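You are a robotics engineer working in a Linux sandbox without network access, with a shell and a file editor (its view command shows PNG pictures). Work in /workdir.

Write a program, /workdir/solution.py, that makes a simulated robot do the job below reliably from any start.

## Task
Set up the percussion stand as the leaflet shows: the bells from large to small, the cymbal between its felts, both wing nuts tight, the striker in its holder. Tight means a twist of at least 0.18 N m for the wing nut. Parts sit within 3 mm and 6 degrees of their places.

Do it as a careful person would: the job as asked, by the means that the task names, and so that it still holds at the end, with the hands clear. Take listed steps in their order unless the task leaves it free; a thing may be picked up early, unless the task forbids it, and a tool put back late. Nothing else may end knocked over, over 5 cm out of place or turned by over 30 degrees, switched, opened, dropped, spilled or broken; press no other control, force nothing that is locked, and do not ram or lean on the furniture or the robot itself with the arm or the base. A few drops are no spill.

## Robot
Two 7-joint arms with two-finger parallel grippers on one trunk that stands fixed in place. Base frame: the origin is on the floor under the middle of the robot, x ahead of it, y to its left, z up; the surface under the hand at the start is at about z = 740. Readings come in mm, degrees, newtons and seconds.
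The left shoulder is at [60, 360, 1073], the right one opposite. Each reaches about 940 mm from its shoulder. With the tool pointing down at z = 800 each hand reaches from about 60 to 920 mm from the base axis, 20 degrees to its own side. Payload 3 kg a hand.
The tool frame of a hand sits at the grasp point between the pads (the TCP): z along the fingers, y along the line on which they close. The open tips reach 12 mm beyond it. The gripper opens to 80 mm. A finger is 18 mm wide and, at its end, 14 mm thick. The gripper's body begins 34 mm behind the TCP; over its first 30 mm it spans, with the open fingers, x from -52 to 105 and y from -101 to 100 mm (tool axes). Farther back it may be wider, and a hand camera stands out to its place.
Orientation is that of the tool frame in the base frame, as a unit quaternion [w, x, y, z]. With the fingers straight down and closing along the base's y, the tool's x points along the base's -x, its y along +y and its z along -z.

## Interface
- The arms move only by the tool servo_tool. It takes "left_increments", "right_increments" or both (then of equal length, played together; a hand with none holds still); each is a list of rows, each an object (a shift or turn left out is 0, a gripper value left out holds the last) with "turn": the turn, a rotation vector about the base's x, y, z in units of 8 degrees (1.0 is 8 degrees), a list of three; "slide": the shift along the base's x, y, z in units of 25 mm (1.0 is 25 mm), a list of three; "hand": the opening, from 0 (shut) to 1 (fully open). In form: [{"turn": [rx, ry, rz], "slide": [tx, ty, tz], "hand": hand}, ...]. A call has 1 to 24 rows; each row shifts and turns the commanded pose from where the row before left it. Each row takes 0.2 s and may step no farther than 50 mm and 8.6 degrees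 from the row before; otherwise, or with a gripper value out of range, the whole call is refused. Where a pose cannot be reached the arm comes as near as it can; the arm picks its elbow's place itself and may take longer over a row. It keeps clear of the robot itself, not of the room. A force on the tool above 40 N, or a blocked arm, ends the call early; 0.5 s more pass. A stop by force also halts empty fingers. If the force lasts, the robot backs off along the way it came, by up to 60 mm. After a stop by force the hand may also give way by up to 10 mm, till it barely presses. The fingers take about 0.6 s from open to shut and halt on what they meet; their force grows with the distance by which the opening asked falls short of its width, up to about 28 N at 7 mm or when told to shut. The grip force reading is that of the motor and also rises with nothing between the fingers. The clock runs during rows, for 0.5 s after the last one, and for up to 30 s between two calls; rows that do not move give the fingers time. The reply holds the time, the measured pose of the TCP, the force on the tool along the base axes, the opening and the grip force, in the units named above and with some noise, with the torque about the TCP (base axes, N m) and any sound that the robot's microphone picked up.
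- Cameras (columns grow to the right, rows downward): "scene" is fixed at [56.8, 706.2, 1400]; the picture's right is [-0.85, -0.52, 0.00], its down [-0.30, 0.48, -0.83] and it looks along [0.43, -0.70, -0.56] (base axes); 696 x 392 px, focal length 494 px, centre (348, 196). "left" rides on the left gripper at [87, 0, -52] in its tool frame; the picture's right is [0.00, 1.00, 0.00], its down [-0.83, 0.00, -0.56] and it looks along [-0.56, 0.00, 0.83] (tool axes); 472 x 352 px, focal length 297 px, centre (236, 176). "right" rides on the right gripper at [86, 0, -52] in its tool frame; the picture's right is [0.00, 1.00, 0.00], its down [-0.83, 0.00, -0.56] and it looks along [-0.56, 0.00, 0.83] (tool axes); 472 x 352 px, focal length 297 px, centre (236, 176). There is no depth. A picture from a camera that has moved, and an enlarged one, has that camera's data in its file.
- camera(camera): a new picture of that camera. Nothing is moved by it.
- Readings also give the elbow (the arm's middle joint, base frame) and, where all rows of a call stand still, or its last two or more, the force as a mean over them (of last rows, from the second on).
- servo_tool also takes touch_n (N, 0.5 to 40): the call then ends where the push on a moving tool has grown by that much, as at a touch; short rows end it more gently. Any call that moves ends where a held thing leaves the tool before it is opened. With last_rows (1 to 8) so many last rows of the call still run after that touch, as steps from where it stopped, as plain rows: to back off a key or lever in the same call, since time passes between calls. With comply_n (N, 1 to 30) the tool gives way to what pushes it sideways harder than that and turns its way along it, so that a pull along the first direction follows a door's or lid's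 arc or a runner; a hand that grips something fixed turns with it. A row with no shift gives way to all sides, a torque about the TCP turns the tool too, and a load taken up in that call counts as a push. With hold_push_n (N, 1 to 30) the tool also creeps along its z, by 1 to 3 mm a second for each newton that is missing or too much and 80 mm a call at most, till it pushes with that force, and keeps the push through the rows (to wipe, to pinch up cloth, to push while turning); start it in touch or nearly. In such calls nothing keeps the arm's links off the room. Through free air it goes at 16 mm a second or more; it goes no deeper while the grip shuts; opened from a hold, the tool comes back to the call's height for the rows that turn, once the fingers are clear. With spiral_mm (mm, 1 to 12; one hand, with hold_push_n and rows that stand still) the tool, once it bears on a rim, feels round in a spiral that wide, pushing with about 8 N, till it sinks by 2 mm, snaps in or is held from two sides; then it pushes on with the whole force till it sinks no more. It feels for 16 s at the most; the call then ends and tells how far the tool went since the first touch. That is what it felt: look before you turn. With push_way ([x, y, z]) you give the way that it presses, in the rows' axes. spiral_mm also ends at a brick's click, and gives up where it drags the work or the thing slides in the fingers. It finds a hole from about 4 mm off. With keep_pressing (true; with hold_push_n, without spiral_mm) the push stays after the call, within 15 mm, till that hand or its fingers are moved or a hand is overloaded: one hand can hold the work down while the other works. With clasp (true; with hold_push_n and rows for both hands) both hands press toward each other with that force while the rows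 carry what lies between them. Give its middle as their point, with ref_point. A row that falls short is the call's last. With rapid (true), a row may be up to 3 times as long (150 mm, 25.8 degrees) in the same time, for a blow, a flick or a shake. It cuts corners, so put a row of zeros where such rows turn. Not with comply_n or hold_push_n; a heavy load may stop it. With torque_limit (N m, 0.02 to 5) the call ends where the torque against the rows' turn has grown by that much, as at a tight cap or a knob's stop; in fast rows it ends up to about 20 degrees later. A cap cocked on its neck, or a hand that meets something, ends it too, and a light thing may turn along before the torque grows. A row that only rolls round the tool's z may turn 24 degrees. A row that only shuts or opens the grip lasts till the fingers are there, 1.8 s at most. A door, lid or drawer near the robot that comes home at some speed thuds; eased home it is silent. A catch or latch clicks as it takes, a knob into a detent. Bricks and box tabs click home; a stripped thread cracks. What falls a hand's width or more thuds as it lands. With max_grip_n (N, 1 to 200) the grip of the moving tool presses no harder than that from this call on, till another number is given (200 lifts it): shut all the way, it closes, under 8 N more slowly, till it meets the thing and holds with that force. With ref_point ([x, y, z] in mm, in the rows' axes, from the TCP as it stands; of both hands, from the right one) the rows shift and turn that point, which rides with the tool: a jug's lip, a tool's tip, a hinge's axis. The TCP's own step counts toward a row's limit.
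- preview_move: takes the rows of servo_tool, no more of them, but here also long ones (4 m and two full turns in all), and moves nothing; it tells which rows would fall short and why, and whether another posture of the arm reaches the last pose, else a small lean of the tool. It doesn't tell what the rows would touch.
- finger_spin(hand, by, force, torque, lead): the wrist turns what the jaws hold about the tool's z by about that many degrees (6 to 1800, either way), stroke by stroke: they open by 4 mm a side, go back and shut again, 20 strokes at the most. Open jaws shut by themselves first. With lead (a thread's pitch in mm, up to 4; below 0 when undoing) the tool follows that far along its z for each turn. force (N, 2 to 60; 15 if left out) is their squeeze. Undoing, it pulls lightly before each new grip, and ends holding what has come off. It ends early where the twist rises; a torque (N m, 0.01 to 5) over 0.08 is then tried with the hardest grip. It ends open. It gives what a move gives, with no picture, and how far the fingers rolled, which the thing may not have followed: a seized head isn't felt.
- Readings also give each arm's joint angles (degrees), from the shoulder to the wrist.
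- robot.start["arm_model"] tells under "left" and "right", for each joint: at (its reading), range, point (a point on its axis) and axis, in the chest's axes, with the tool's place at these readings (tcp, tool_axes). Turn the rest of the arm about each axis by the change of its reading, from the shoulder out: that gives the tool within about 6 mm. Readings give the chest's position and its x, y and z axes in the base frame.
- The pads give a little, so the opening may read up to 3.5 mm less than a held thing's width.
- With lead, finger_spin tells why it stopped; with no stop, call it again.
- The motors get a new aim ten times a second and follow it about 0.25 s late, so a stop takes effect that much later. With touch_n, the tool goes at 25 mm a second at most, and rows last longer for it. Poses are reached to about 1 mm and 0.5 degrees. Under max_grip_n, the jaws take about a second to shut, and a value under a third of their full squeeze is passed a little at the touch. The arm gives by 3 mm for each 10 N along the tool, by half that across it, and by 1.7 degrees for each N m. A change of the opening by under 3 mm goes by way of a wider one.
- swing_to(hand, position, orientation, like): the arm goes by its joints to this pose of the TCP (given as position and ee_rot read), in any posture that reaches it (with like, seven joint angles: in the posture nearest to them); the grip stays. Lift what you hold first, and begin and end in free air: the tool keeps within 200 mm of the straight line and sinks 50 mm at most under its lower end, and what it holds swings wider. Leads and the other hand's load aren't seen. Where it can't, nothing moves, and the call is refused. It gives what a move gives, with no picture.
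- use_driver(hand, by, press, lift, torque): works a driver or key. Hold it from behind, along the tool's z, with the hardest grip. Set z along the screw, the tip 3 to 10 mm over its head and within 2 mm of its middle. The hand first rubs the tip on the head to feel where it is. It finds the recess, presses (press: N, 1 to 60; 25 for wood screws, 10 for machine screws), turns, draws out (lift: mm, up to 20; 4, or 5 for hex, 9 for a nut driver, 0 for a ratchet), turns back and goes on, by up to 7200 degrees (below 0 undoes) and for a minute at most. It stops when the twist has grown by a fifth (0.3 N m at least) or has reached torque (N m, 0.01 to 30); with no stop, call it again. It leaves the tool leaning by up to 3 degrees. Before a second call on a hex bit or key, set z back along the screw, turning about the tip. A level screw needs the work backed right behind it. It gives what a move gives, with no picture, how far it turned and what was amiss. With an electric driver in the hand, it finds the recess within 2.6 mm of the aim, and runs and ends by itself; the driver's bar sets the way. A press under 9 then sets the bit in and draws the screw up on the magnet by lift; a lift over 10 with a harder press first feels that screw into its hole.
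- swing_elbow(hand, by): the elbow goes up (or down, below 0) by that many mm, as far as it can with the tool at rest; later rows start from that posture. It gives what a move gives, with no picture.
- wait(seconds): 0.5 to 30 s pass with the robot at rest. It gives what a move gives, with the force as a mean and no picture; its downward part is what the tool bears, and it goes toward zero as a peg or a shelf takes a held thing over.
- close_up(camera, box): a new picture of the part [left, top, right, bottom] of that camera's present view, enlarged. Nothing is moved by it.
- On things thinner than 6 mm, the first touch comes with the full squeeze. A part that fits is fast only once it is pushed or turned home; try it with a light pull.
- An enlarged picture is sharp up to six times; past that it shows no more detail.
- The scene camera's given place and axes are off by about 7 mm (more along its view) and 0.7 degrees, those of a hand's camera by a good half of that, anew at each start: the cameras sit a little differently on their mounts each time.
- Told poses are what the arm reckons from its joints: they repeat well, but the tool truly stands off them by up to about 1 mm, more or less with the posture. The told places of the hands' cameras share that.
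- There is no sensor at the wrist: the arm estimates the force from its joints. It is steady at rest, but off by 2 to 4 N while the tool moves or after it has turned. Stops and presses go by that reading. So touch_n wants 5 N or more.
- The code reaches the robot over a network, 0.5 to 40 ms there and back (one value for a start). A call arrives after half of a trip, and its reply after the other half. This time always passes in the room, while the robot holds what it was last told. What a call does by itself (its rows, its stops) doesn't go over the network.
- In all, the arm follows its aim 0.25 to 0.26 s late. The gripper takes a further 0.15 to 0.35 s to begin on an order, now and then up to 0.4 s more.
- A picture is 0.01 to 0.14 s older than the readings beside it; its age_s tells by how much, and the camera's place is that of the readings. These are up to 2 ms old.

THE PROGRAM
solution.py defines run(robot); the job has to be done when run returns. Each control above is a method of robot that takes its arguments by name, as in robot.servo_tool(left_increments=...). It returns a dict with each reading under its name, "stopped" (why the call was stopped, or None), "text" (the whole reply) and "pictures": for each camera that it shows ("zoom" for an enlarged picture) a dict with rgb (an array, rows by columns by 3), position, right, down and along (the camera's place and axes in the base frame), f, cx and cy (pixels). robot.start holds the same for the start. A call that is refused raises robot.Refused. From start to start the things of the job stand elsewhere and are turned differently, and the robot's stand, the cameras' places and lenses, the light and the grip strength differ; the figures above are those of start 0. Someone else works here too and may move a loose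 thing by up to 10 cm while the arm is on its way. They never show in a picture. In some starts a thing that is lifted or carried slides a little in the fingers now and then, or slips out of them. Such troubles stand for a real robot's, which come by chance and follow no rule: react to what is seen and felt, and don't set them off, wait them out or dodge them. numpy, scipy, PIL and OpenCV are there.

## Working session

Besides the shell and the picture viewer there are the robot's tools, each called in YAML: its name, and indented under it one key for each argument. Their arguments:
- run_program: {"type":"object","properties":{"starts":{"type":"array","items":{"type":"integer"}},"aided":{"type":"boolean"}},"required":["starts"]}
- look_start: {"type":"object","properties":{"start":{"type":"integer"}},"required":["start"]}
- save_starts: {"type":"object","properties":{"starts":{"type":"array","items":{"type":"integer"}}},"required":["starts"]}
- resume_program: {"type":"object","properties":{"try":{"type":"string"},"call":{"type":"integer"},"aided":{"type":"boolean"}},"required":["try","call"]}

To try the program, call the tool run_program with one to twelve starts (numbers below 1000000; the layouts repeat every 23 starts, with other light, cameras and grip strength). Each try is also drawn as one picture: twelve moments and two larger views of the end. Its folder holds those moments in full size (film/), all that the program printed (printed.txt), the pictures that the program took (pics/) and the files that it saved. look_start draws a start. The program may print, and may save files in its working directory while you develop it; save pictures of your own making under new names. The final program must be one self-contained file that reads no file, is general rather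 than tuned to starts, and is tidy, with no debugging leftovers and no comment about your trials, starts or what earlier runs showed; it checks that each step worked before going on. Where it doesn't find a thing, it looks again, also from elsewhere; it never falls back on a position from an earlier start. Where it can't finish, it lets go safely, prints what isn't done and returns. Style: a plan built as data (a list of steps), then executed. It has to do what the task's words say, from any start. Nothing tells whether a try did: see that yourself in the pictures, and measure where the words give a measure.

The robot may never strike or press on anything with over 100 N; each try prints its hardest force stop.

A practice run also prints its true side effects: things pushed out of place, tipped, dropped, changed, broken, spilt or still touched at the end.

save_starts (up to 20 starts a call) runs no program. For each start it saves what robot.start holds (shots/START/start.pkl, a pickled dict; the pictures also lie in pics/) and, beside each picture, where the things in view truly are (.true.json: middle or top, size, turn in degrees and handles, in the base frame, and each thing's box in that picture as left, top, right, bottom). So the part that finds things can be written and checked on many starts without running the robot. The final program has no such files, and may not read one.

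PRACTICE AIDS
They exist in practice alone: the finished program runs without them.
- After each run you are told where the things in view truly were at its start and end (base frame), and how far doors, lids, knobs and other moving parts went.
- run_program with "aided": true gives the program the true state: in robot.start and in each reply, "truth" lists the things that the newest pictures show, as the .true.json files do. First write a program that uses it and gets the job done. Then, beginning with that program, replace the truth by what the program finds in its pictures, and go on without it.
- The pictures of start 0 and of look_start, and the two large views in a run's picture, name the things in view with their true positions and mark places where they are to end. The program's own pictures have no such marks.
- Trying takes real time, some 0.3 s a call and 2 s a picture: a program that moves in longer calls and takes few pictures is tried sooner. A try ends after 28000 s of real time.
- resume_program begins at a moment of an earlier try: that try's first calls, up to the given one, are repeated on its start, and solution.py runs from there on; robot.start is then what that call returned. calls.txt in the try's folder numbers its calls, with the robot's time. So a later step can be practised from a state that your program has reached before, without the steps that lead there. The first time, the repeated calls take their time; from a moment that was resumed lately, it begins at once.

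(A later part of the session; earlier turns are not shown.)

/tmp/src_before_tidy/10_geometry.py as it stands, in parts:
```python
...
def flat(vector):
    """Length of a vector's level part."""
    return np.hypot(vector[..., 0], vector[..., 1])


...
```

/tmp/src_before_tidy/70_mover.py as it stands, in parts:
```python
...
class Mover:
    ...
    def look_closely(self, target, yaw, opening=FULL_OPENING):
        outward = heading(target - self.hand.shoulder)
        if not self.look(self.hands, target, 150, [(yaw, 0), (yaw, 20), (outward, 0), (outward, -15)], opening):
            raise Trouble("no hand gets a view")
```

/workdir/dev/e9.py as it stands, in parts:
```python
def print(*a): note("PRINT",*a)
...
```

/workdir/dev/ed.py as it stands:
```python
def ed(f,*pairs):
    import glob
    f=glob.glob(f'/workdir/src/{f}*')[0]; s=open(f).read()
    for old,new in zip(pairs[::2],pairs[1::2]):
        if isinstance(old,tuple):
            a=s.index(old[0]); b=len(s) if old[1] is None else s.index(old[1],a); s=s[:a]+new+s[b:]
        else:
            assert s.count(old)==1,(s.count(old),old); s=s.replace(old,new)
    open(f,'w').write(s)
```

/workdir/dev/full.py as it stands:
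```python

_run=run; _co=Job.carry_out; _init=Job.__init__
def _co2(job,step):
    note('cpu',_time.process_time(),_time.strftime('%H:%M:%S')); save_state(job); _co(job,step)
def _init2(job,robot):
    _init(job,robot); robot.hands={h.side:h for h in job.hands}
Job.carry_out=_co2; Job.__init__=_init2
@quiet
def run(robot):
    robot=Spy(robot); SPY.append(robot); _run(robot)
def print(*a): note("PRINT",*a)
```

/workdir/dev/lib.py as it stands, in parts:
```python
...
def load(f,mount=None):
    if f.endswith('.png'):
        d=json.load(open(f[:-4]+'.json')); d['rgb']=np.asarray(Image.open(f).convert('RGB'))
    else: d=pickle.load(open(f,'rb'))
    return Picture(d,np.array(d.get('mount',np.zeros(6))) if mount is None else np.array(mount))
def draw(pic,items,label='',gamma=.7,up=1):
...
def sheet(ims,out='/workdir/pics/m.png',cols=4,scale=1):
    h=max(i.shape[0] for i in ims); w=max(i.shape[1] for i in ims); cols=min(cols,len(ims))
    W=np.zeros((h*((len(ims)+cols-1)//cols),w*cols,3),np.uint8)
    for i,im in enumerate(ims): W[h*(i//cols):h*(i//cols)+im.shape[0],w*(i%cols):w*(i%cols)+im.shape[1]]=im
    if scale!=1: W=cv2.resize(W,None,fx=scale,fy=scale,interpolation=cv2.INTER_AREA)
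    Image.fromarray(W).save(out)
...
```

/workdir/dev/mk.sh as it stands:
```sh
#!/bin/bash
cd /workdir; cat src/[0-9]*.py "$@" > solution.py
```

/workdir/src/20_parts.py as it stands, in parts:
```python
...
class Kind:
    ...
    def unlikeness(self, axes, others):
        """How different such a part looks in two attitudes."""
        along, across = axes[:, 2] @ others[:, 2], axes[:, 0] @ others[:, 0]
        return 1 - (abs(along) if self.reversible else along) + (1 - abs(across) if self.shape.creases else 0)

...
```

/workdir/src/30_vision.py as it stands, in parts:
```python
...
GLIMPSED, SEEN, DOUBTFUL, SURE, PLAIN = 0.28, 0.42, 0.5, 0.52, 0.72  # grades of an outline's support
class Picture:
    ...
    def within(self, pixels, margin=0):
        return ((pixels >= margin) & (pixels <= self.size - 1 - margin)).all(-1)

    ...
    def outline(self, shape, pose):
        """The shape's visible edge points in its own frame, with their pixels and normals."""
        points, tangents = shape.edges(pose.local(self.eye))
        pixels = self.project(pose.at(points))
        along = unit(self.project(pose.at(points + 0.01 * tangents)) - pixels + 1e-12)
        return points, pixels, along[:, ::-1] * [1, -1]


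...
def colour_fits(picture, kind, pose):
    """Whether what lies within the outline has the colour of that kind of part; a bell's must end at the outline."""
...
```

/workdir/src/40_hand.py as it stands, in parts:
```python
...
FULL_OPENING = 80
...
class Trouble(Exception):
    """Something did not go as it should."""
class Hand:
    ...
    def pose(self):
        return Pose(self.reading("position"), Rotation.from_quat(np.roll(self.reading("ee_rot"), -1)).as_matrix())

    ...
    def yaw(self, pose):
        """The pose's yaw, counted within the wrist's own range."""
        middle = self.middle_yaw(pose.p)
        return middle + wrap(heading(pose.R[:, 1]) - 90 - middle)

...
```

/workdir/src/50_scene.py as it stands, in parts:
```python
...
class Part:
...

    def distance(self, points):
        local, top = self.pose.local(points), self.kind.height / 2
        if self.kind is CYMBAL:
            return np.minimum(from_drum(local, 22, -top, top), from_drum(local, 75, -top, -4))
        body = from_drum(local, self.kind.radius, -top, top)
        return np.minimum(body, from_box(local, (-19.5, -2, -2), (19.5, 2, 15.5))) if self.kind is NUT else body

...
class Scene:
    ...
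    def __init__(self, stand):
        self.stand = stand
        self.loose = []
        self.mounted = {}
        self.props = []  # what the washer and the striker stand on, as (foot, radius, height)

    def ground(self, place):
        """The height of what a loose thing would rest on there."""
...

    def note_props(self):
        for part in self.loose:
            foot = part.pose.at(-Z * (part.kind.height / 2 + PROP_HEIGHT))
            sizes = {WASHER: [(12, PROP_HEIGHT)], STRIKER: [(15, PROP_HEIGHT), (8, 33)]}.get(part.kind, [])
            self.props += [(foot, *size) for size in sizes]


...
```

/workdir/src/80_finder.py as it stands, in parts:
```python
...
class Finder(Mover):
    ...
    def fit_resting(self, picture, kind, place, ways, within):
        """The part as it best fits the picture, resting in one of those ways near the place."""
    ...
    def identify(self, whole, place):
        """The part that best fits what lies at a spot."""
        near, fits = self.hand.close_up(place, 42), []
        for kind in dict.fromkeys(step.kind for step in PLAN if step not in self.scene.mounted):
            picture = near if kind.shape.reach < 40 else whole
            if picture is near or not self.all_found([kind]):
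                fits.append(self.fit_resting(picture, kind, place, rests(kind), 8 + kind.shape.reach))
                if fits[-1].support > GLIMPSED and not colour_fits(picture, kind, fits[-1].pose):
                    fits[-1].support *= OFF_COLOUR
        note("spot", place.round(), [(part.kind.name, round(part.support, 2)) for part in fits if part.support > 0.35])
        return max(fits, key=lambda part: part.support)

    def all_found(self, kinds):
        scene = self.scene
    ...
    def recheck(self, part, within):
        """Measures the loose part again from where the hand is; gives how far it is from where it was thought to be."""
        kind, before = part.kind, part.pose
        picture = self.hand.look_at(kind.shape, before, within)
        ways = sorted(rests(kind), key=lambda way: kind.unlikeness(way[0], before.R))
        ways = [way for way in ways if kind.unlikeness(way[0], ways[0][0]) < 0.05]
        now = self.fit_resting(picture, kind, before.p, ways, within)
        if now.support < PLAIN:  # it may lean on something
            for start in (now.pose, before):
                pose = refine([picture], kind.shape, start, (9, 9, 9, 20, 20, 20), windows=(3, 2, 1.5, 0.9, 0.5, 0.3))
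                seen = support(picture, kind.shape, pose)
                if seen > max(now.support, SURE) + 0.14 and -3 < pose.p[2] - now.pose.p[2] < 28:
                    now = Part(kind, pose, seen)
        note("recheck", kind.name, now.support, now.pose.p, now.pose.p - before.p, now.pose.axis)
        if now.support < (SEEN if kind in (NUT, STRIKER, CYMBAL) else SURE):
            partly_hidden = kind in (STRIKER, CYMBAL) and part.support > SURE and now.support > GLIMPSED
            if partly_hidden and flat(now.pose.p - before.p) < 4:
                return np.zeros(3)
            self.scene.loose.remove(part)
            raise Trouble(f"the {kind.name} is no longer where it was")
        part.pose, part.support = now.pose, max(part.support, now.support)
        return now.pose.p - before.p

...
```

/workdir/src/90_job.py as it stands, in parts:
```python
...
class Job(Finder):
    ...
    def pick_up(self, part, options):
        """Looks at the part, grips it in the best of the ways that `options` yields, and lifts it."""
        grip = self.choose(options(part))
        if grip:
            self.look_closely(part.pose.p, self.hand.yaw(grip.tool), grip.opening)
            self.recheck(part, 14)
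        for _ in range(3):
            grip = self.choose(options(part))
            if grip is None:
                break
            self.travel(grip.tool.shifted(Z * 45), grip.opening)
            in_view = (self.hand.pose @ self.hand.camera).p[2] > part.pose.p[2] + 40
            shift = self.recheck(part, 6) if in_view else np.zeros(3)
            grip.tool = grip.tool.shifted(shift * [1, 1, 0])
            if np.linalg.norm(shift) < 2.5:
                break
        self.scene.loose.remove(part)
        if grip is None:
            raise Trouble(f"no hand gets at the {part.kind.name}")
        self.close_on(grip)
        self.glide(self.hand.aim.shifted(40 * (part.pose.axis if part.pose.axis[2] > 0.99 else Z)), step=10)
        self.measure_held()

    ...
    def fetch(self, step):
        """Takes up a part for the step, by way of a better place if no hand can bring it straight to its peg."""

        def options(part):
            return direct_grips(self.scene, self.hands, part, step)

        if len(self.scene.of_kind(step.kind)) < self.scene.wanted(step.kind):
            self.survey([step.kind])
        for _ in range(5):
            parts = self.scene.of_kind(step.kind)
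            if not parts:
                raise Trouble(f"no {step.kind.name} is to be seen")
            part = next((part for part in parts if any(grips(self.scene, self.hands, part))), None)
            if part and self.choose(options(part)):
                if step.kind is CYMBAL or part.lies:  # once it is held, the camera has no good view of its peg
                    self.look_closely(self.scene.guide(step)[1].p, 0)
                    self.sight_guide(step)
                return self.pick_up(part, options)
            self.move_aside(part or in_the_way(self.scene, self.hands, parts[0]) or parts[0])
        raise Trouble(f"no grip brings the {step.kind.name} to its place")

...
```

```bash
cd /workdir/dev; python - <<'E'
from ed import ed
ed('50','''        self.props = []  # what the washer and the striker stand on, as (foot, radius, height)
''','''        self.props = []  # what the washer and the striker stand on, as (foot, radius, height)
        self.dismissed = []  # places of sightings that led to nothing
''',
'''    def note_props(self):''','''    def dismiss(self, part):
        self.loose.remove(part)
        self.dismissed.append(part.pose.p)

    def note_props(self):''',
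'''    def distance(self, points):
        local, top''','''    def doubt(self):
        self.support = min(self.support, DOUBTFUL)

    def distance(self, points):
        local, top''')
ed('80','''        return max(fits, key=lambda part: part.support)

    def all_found''','''        part = max(fits, key=lambda part: part.support)
        cut_off = whole.within(whole.outline(part.kind.shape, part.pose)[1]).mean() < 0.9
        if cut_off or any(flat(part.pose.p - other) < 10 for other in self.scene.dismissed):
            part.doubt()
        return part

    def all_found''',
'''        ways = [way for way in ways if kind.unlikeness(way[0], ways[0][0]) < 0.05]
        now = self.fit_resting(picture, kind, before.p, ways, within)
''','''        alike = [way for way in ways if kind.unlikeness(way[0], ways[0][0]) < 0.05]
        now = self.fit_resting(picture, kind, before.p, alike, within)
        if now.support < PLAIN and len(alike) < len(ways):
            turned = self.fit_resting(picture, kind, before.p, ways, within)
            if turned.support > max(now.support + 0.08, SURE) and colour_fits(picture, kind, turned.pose):
                now = turned
''',
'''            self.scene.loose.remove(part)
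            raise Trouble(f"the {kind.name} is no longer''','''            self.scene.dismiss(part)
            raise Trouble(f"the {kind.name} is no longer''')
ed('90','''        if grip:
            self.look_closely(part.pose.p, self.hand.yaw(grip.tool), grip.opening)
            self.recheck(part, 14)
''','''        yaw, opening = (self.hand.yaw(grip.tool), grip.opening) if grip else (0, FULL_OPENING)
        self.look_closely(part.pose.p, yaw, opening)
        self.recheck(part, 14)
''',
'''        self.scene.loose.remove(part)
        if grip is None:
            raise Trouble(f"no hand gets at the {part.kind.name}")
''','''        if grip is None:
            self.scene.dismiss(part)
            raise Trouble(f"no hand gets at the {part.kind.name}")
        self.scene.loose.remove(part)
''',
'''            if not parts:
                raise''','''            if not parts:
                for other in self.scene.loose:  # it may have been taken for one of these
                    other.doubt()
                raise''')
E
cd ..; cat src/40_hand.py | sed -n 1,137p; ls runs/033_start7020/film runs/029_start6083/film
```

```text
# ---------------------------------------------------------------- hands

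FULL_OPENING = 80
MOST_ROWS = 24


class Trouble(Exception):
    """Something did not go as it should."""


class Hand:
    """One arm with its gripper and camera."""

    def __init__(self, robot, side, readings):
        self.robot, self.side, self.readings = robot, side, readings
        self.sign = 1 if side == "left" else -1
        self.shoulder = np.add(readings["chest position"], robot.start["arm_model"][side]["point"][0])
        self.mount = np.zeros(6)
        self.bias = np.zeros(3)  # where this hand sees the stand, from where the scene has it
        self.aim = self.pose
        self.lens = self.picture()
        self.lens_tool = self.pose

    def reading(self, name):
        return np.array(self.readings[f"{self.side}_{name}"], float)

    @property
    def pose(self):
        return Pose(self.reading("position"), Rotation.from_quat(np.roll(self.reading("ee_rot"), -1)).as_matrix())

    @property
    def opening(self):
        return float(self.reading("opening"))

    @property
    def camera(self):
        """The camera's pose in the tool frame."""
        self.lens.remount(self.mount)
        return self.lens_tool.inverse() @ Pose(self.lens.eye, self.lens.axes.T)

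    def call(self, control, **arguments):
        reply = getattr(self.robot, control)(**arguments)
        self.readings.update(reply)
        return reply

    def middle_yaw(self, place):
        """The yaw at which the wrist is in the middle of its range."""
        return heading(place - self.shoulder) - 45 * self.sign

    def yaw(self, pose):
        """The pose's yaw, counted within the wrist's own range."""
        middle = self.middle_yaw(pose.p)
        return middle + wrap(heading(pose.R[:, 1]) - 90 - middle)

    def path(self, start, goals, step, roll=8):
        """Poses along straight lines through the goals, `step` mm and `roll` degrees apart at most."""
        poses = []
        for a, b in zip([start, *goals], goals):
            swing = self.yaw(b) - self.yaw(a)
            lean = turn_between(a.R, turn(-Z * swing) @ b.R)
            count = int(max(np.linalg.norm(b.p - a.p) / step, np.linalg.norm(lean + Z * swing) / roll)) + 1
            for t in np.arange(1, count + 1) / count:
                poses.append(Pose(a.p + t * (b.p - a.p), turn(Z * swing * t) @ turn(lean * t) @ a.R))
        return poses

    def rows(self, poses):
        return [{"slide": ((b.p - a.p) / 25).tolist(), "turn": (turn_between(a.R, b.R) / 8).tolist()}
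                for a, b in zip([self.aim, *poses], poses)]

    def move(self, *goals, step=40, roll=8, opening=None, **options):
        """Moves through the goals; tells whether it went the whole way."""
        poses = self.path(self.aim, goals, step, roll)
        for first in range(0, len(poses), MOST_ROWS):
            leg = poses[first:first + MOST_ROWS]
            rows = self.rows(leg)
            if opening is not None:
                rows[0]["hand"] = min(opening / FULL_OPENING, 1)
            reply = self.call("servo_tool", **{f"{self.side}_increments": rows}, **options)
            if reply["stopped"]:
                self.aim = self.pose
                return False
            self.aim = leg[-1]
        return True

    def can_follow(self, poses):
        thinned = poses[::-1][::len(poses) // MOST_ROWS + 1][::-1]
        reply = self.robot.preview_move(**{f"{self.side}_increments": self.rows(thinned)})
        return "fall short" not in reply["text"]

    def settle(self, point, place):
        """Nudges the tool till that point of it stands right over the place, against the joints' friction."""
        for gain in (1, 0.5, 0.5, 0.4, 0.4, 0.4):
            self.move(self.aim.shifted(gain * (place - self.pose.at(point))), step=3)
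            note("settle", self.pose.at(point) - place)
            if flat(place - self.pose.at(point)) < 0.45:
                return

    @property
    def contorted(self):
        """Whether the elbow has wandered far to a side."""
        _, lean, twist = self.reading("joint angles")[:3]
        return abs(twist) > 60 or abs(lean * twist) > 1800

    def unwind(self):
        """Takes up a posture with the elbow on top where the hand is aimed at."""
        like = [-heading(self.aim.p - self.shoulder), -27, 0, 140, 0, 65, 8]
        self.call("swing_to", hand=self.side, position=self.aim.p.tolist(), like=like,
                  orientation=np.roll(Rotation.from_matrix(self.aim.R).as_quat(), 1).tolist())

    def set_opening(self, opening):
        self.move(self.aim, opening=opening)

    def rest(self):
        self.call("wait", seconds=0.5)

    def twist(self):
        """The torque on the tool about the vertical, at rest."""
        self.rest()
        return self.reading("wrist_torque")[2]

    def picture(self):
        return Picture(self.robot.camera(camera=self.side)["pictures"][self.side], self.mount)

    def enlarged(self, box):
        reply = self.robot.close_up(camera=self.side, box=[int(round(edge)) for edge in box])
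        return Picture(reply["pictures"]["zoom"], self.mount)

    def pixels(self, points):
        """Where points appear in this hand's whole picture."""
        self.lens.remount(self.mount)
        return self.lens.project(self.lens_tool.at(self.pose.local(points)))

    def hides(self, place):
        """Whether the open fingers stand before that place in the picture."""
        u, v = self.pixels(place) / self.lens.size
        return v > 0.71 and abs(u - 0.5) > 0.21

runs/029_start6083/film:
00_0s.png
01_38s.png
02_94s.png
03_139s.png
04_200s.png
05_328s.png
06_452s.png
07_710s.png
08_839s.png
09_988s.png
10_1222s.png
11_1381s.png

runs/033_start7020/film:
00_0s.png
01_48s.png
02_89s.png
03_139s.png
04_218s.png
05_338s.png
06_465s.png
07_640s.png
08_792s.png
09_977s.png
10_1143s.png
11_1339s.png
```

```bash
cd /workdir/dev; python - <<'E'
from lib import *
R='../runs/033_start7020/pics/'
fs=sorted(glob.glob(R+'*.png'),key=lambda f:int(f[len(R):].split('_')[0]))
low=[(f,json.load(open(f[:-4]+'.json'))['position']) for f in fs]
low=[(f,p) for f,p in low if p[2]<885]
print([(f[len(R):-9],np.round(p).tolist()) for f,p in low[:12]])
sheet([draw(load(f),[],f[len(R):]) for f,p in low[:12]],cols=4,scale=.6)
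E
```

```text
[('175', [294.0, -86.0, 864.0]), ('180', [294.0, -87.0, 859.0]), ('206', [439.0, 154.0, 860.0]), ('211', [438.0, 154.0, 854.0]), ('212', [438.0, 154.0, 854.0]), ('241', [242.0, -109.0, 864.0]), ('246', [243.0, -110.0, 858.0]), ('269', [321.0, 97.0, 858.0]), ('275', [318.0, 98.0, 853.0]), ('276', [318.0, 98.0, 853.0]), ('309', [342.0, -262.0, 863.0]), ('313', [341.0, -262.0, 858.0])]
```

View /workdir/pics/m.png

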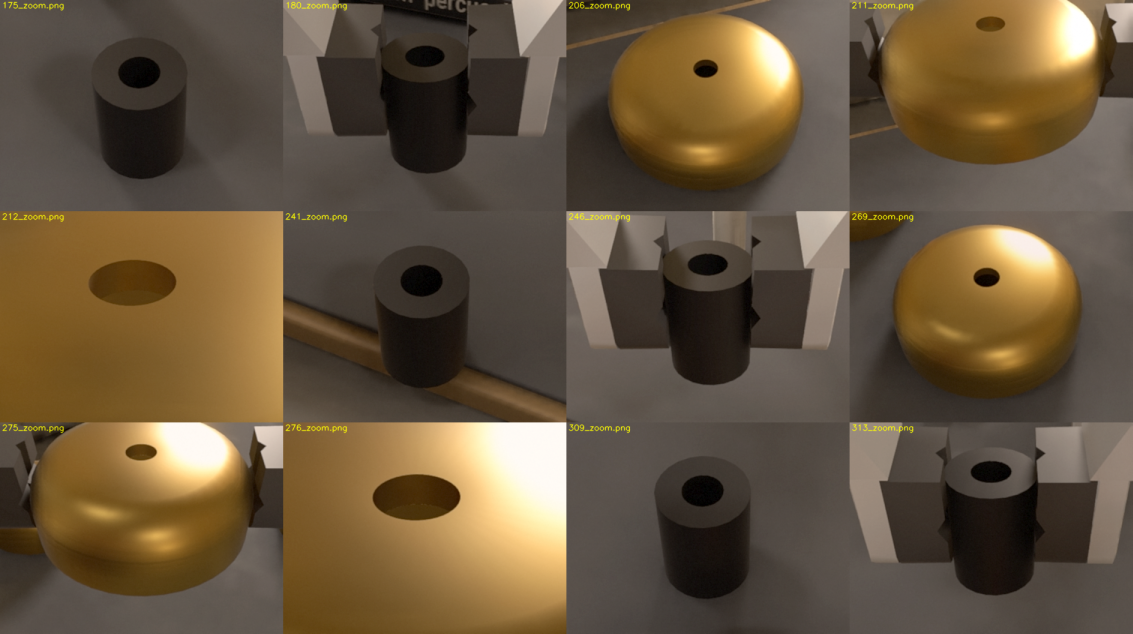

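```bash
cd /workdir; dev/mk.sh dev/dbg.py dev/quick.py dev/full.py; python -c "import ast;ast.parse(open('solution.py').read())"
```

```text
(no output)
```

run_program:
  starts: [11004,7020,6083]
  aided: true

```text
start 11004: the program ran to its end; ended at 1375 s after 925 calls; force stops 0; side effects: none; picture: runs/034_start11004/film.png
truly, at the start (base frame, mm): bell spacer middle [573.0, 26.0, 758.0], turned -176.0 degrees; cup bell middle [615.0, 285.0, 757.0], turned 90.0 degrees; bell spacer middle [452.0, 333.0, 750.0], turned 7.0 degrees; cup bell middle [520.0, 195.0, 757.0], turned 90.0 degrees; bell spacer middle [769.0, -59.0, 758.0], turned -20.0 degrees; cup bell middle [710.0, 285.0, 757.0], turned 90.0 degrees; bell spacer middle [612.0, 14.0, 758.0], turned 155.0 degrees; cup bell middle [520.0, 285.0, 757.0], turned 90.0 degrees; bell spacer middle [453.0, 249.0, 747.0], turned -82.0 degrees; cup bell middle [610.0, 205.0, 757.0], turned 90.0 degrees; seat washer middle [590.0, -170.0, 754.0], turned 90.0 degrees; cymbal sleeve middle [481.0, -63.0, 760.0], turned -152.0 degrees; cymbal felt middle [515.0, -175.0, 754.0], turned 90.0 degrees; china cymbal middle [710.0, -202.0, 760.0], turned 90.0 degrees; cymbal felt middle [515.0, -240.0, 754.0], turned 90.0 degrees; bell striker middle [764.0, 217.0, 820.0], turned 90.0 degrees
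truly, at the end (base frame, mm): bell spacer middle [690.0, 94.0, 795.0], turned -178.0 degrees; cup bell middle [689.0, 94.0, 776.0], turned 3.0 degrees; bell spacer middle [690.0, 94.0, 862.0], turned -13.0 degrees; cup bell middle [690.0, 93.0, 798.0], turned 101.0 degrees; bell spacer middle [690.0, 94.0, 817.0], turned -13.0 degrees; cup bell middle [690.0, 94.0, 821.0], turned -4.0 degrees; bell spacer middle [690.0, 93.0, 773.0], turned 149.0 degrees; cup bell middle [690.0, 94.0, 843.0], turned 11.0 degrees; bell spacer middle [690.0, 94.0, 840.0], turned 150.0 degrees; cup bell middle [690.0, 93.0, 866.0], turned 80.0 degrees; cymbal sleeve middle [689.0, -31.0, 824.0], turned -144.0 degrees; china cymbal middle [690.0, -31.0, 814.0], turned 102.0 degrees; cymbal felt middle [689.0, -31.0, 831.0], turned 94.0 degrees; bell striker middle [692.0, 150.0, 830.0], turned 80.0 degrees; wing nut middle [689.0, -31.0, 848.0], turned 136.0 degrees; wing nut middle [690.0, 94.0, 886.0], turned 150.0 degrees

start 7020: the program ran to its end; ended at 1363 s after 947 calls; force stops 1, the hardest at 40 N; side effects: none; picture: runs/034_start7020/film.png
truly, at the start (base frame, mm): bell spacer middle [375.0, -184.0, 758.0], turned 68.0 degrees; cup bell middle [465.0, 235.0, 757.0], turned 90.0 degrees; bell spacer middle [409.0, -263.0, 758.0], turned -160.0 degrees; cup bell middle [373.0, 162.0, 757.0], turned -74.0 degrees; bell spacer middle [481.0, -351.0, 750.0], turned -92.0 degrees; cup bell middle [560.0, 235.0, 757.0], turned 90.0 degrees; bell spacer middle [318.0, -75.0, 758.0], turned -61.0 degrees; cup bell middle [370.0, 235.0, 757.0], turned 90.0 degrees; bell spacer middle [373.0, -58.0, 758.0], turned -115.0 degrees; cup bell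 middle [460.0, 155.0, 757.0], turned 90.0 degrees; seat washer middle [440.0, -220.0, 754.0], turned 90.0 degrees; cymbal sleeve middle [416.0, -33.0, 760.0], turned 86.0 degrees; cymbal felt middle [365.0, -225.0, 754.0], turned 90.0 degrees; china cymbal middle [560.0, -252.0, 760.0], turned 90.0 degrees; cymbal felt middle [365.0, -290.0, 754.0], turned 90.0 degrees; bell striker middle [614.0, 167.0, 820.0], turned 90.0 degrees
truly, at the end (base frame, mm): bell spacer middle [542.0, 46.0, 817.0], turned 15.0 degrees; cup bell middle [542.0, 46.0, 776.0], turned 33.0 degrees; cup bell middle [542.0, 46.0, 799.0], turned -112.0 degrees; cup bell middle [542.0, 46.0, 821.0], turned 25.0 degrees; bell spacer middle [542.0, 46.0, 795.0], turned -73.0 degrees; cup bell middle [542.0, 46.0, 843.0], turned 44.0 degrees; bell spacer middle [542.0, 46.0, 773.0], turned -122.0 degrees; cup bell middle [542.0, 47.0, 866.0], turned 92.0 degrees; cymbal sleeve middle [542.0, -79.0, 824.0], turned 98.0 degrees; china cymbal middle [542.0, -79.0, 814.0], turned 104.0 degrees; cymbal felt middle [542.0, -78.0, 831.0], turned 71.0 degrees; bell striker middle [544.0, 104.0, 830.0], turned 84.0 degrees; wing nut middle [541.0, -79.0, 848.0], turned 87.0 degrees; wing nut middle [542.0, 46.0, 885.0], turned -4.0 degrees; band t-shirt middle [446.0, 420.0, 771.0], its own corners (two of the hem, then the upper outer ends) [[546.0, 366.0, 746.0], [445.0, 476.0, 745.0], [447.0, 465.0, 762.0], [481.0, 338.0, 745.0]], the middle of its top edge [376.0, 445.0, 751.0], 21% lying open; shirt basket middle [450.0, 430.0, 770.0], turned -90.0 degrees

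start 6083: the program ran to its end; ended at 1346 s after 898 calls; force stops 0; side effects: none; picture: runs/034_start6083/film.png
truly, at the start (base frame, mm): bell spacer middle [472.0, 54.0, 758.0], turned 57.0 degrees; cup bell middle [565.0, 285.0, 757.0], turned 90.0 degrees; bell spacer middle [403.0, -37.0, 750.0], turned -2.0 degrees; cup bell middle [470.0, 195.0, 757.0], turned 90.0 degrees; bell spacer middle [419.0, 60.0, 758.0], turned 24.0 degrees; cup bell middle [660.0, 285.0, 757.0], turned 90.0 degrees; bell spacer middle [403.0, -97.0, 747.0], turned -67.0 degrees; cup bell middle [460.0, 293.0, 757.0], turned 28.0 degrees; bell spacer middle [631.0, 191.0, 758.0], turned 174.0 degrees; cup bell middle [560.0, 205.0, 757.0], turned 90.0 degrees; seat washer middle [540.0, -170.0, 754.0], turned 90.0 degrees; cymbal sleeve middle [572.0, 55.0, 760.0], turned 161.0 degrees; cymbal felt middle [465.0, -175.0, 754.0], turned 90.0 degrees; china cymbal middle [660.0, -202.0, 760.0], turned 90.0 degrees; cymbal felt middle [449.0, -240.0, 754.0], turned 32.0 degrees; bell striker middle [714.0, 217.0, 820.0], turned 90.0 degrees
truly, at the end (base frame, mm): cup bell middle [641.0, 95.0, 776.0], turned 3.0 degrees; bell spacer middle [641.0, 95.0, 840.0], turned -22.0 degrees; cup bell middle [641.0, 95.0, 798.0], turned 90.0 degrees; bell spacer middle [641.0, 95.0, 817.0], turned 37.0 degrees; cup bell middle [641.0, 95.0, 821.0], turned -4.0 degrees; bell spacer middle [641.0, 95.0, 862.0], turned -103.0 degrees; cup bell middle [641.0, 95.0, 843.0], turned -43.0 degrees; cup bell middle [641.0, 95.0, 866.0], turned 94.0 degrees; seat washer middle [641.0, -30.0, 810.0], turned 109.0 degrees; cymbal sleeve middle [641.0, -30.0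, 824.0], turned -161.0 degrees; china cymbal middle [641.0, -30.0, 814.0], turned 106.0 degrees; cymbal felt middle [640.0, -30.0, 831.0], turned 40.0 degrees; bell striker middle [644.0, 150.0, 830.0], turned 80.0 degrees; wing nut middle [641.0, -30.0, 848.0], turned 107.0 degrees; wing nut middle [641.0, 95.0, 886.0], turned 178.0 degrees; band t-shirt middle [546.0, 469.0, 771.0], its own corners (two of the hem, then the upper outer ends) [[646.0, 415.0, 746.0], [545.0, 526.0, 745.0], [547.0, 515.0, 762.0], [582.0, 388.0, 745.0]], the middle of its top edge [476.0, 495.0, 751.0], 21% lying open
```

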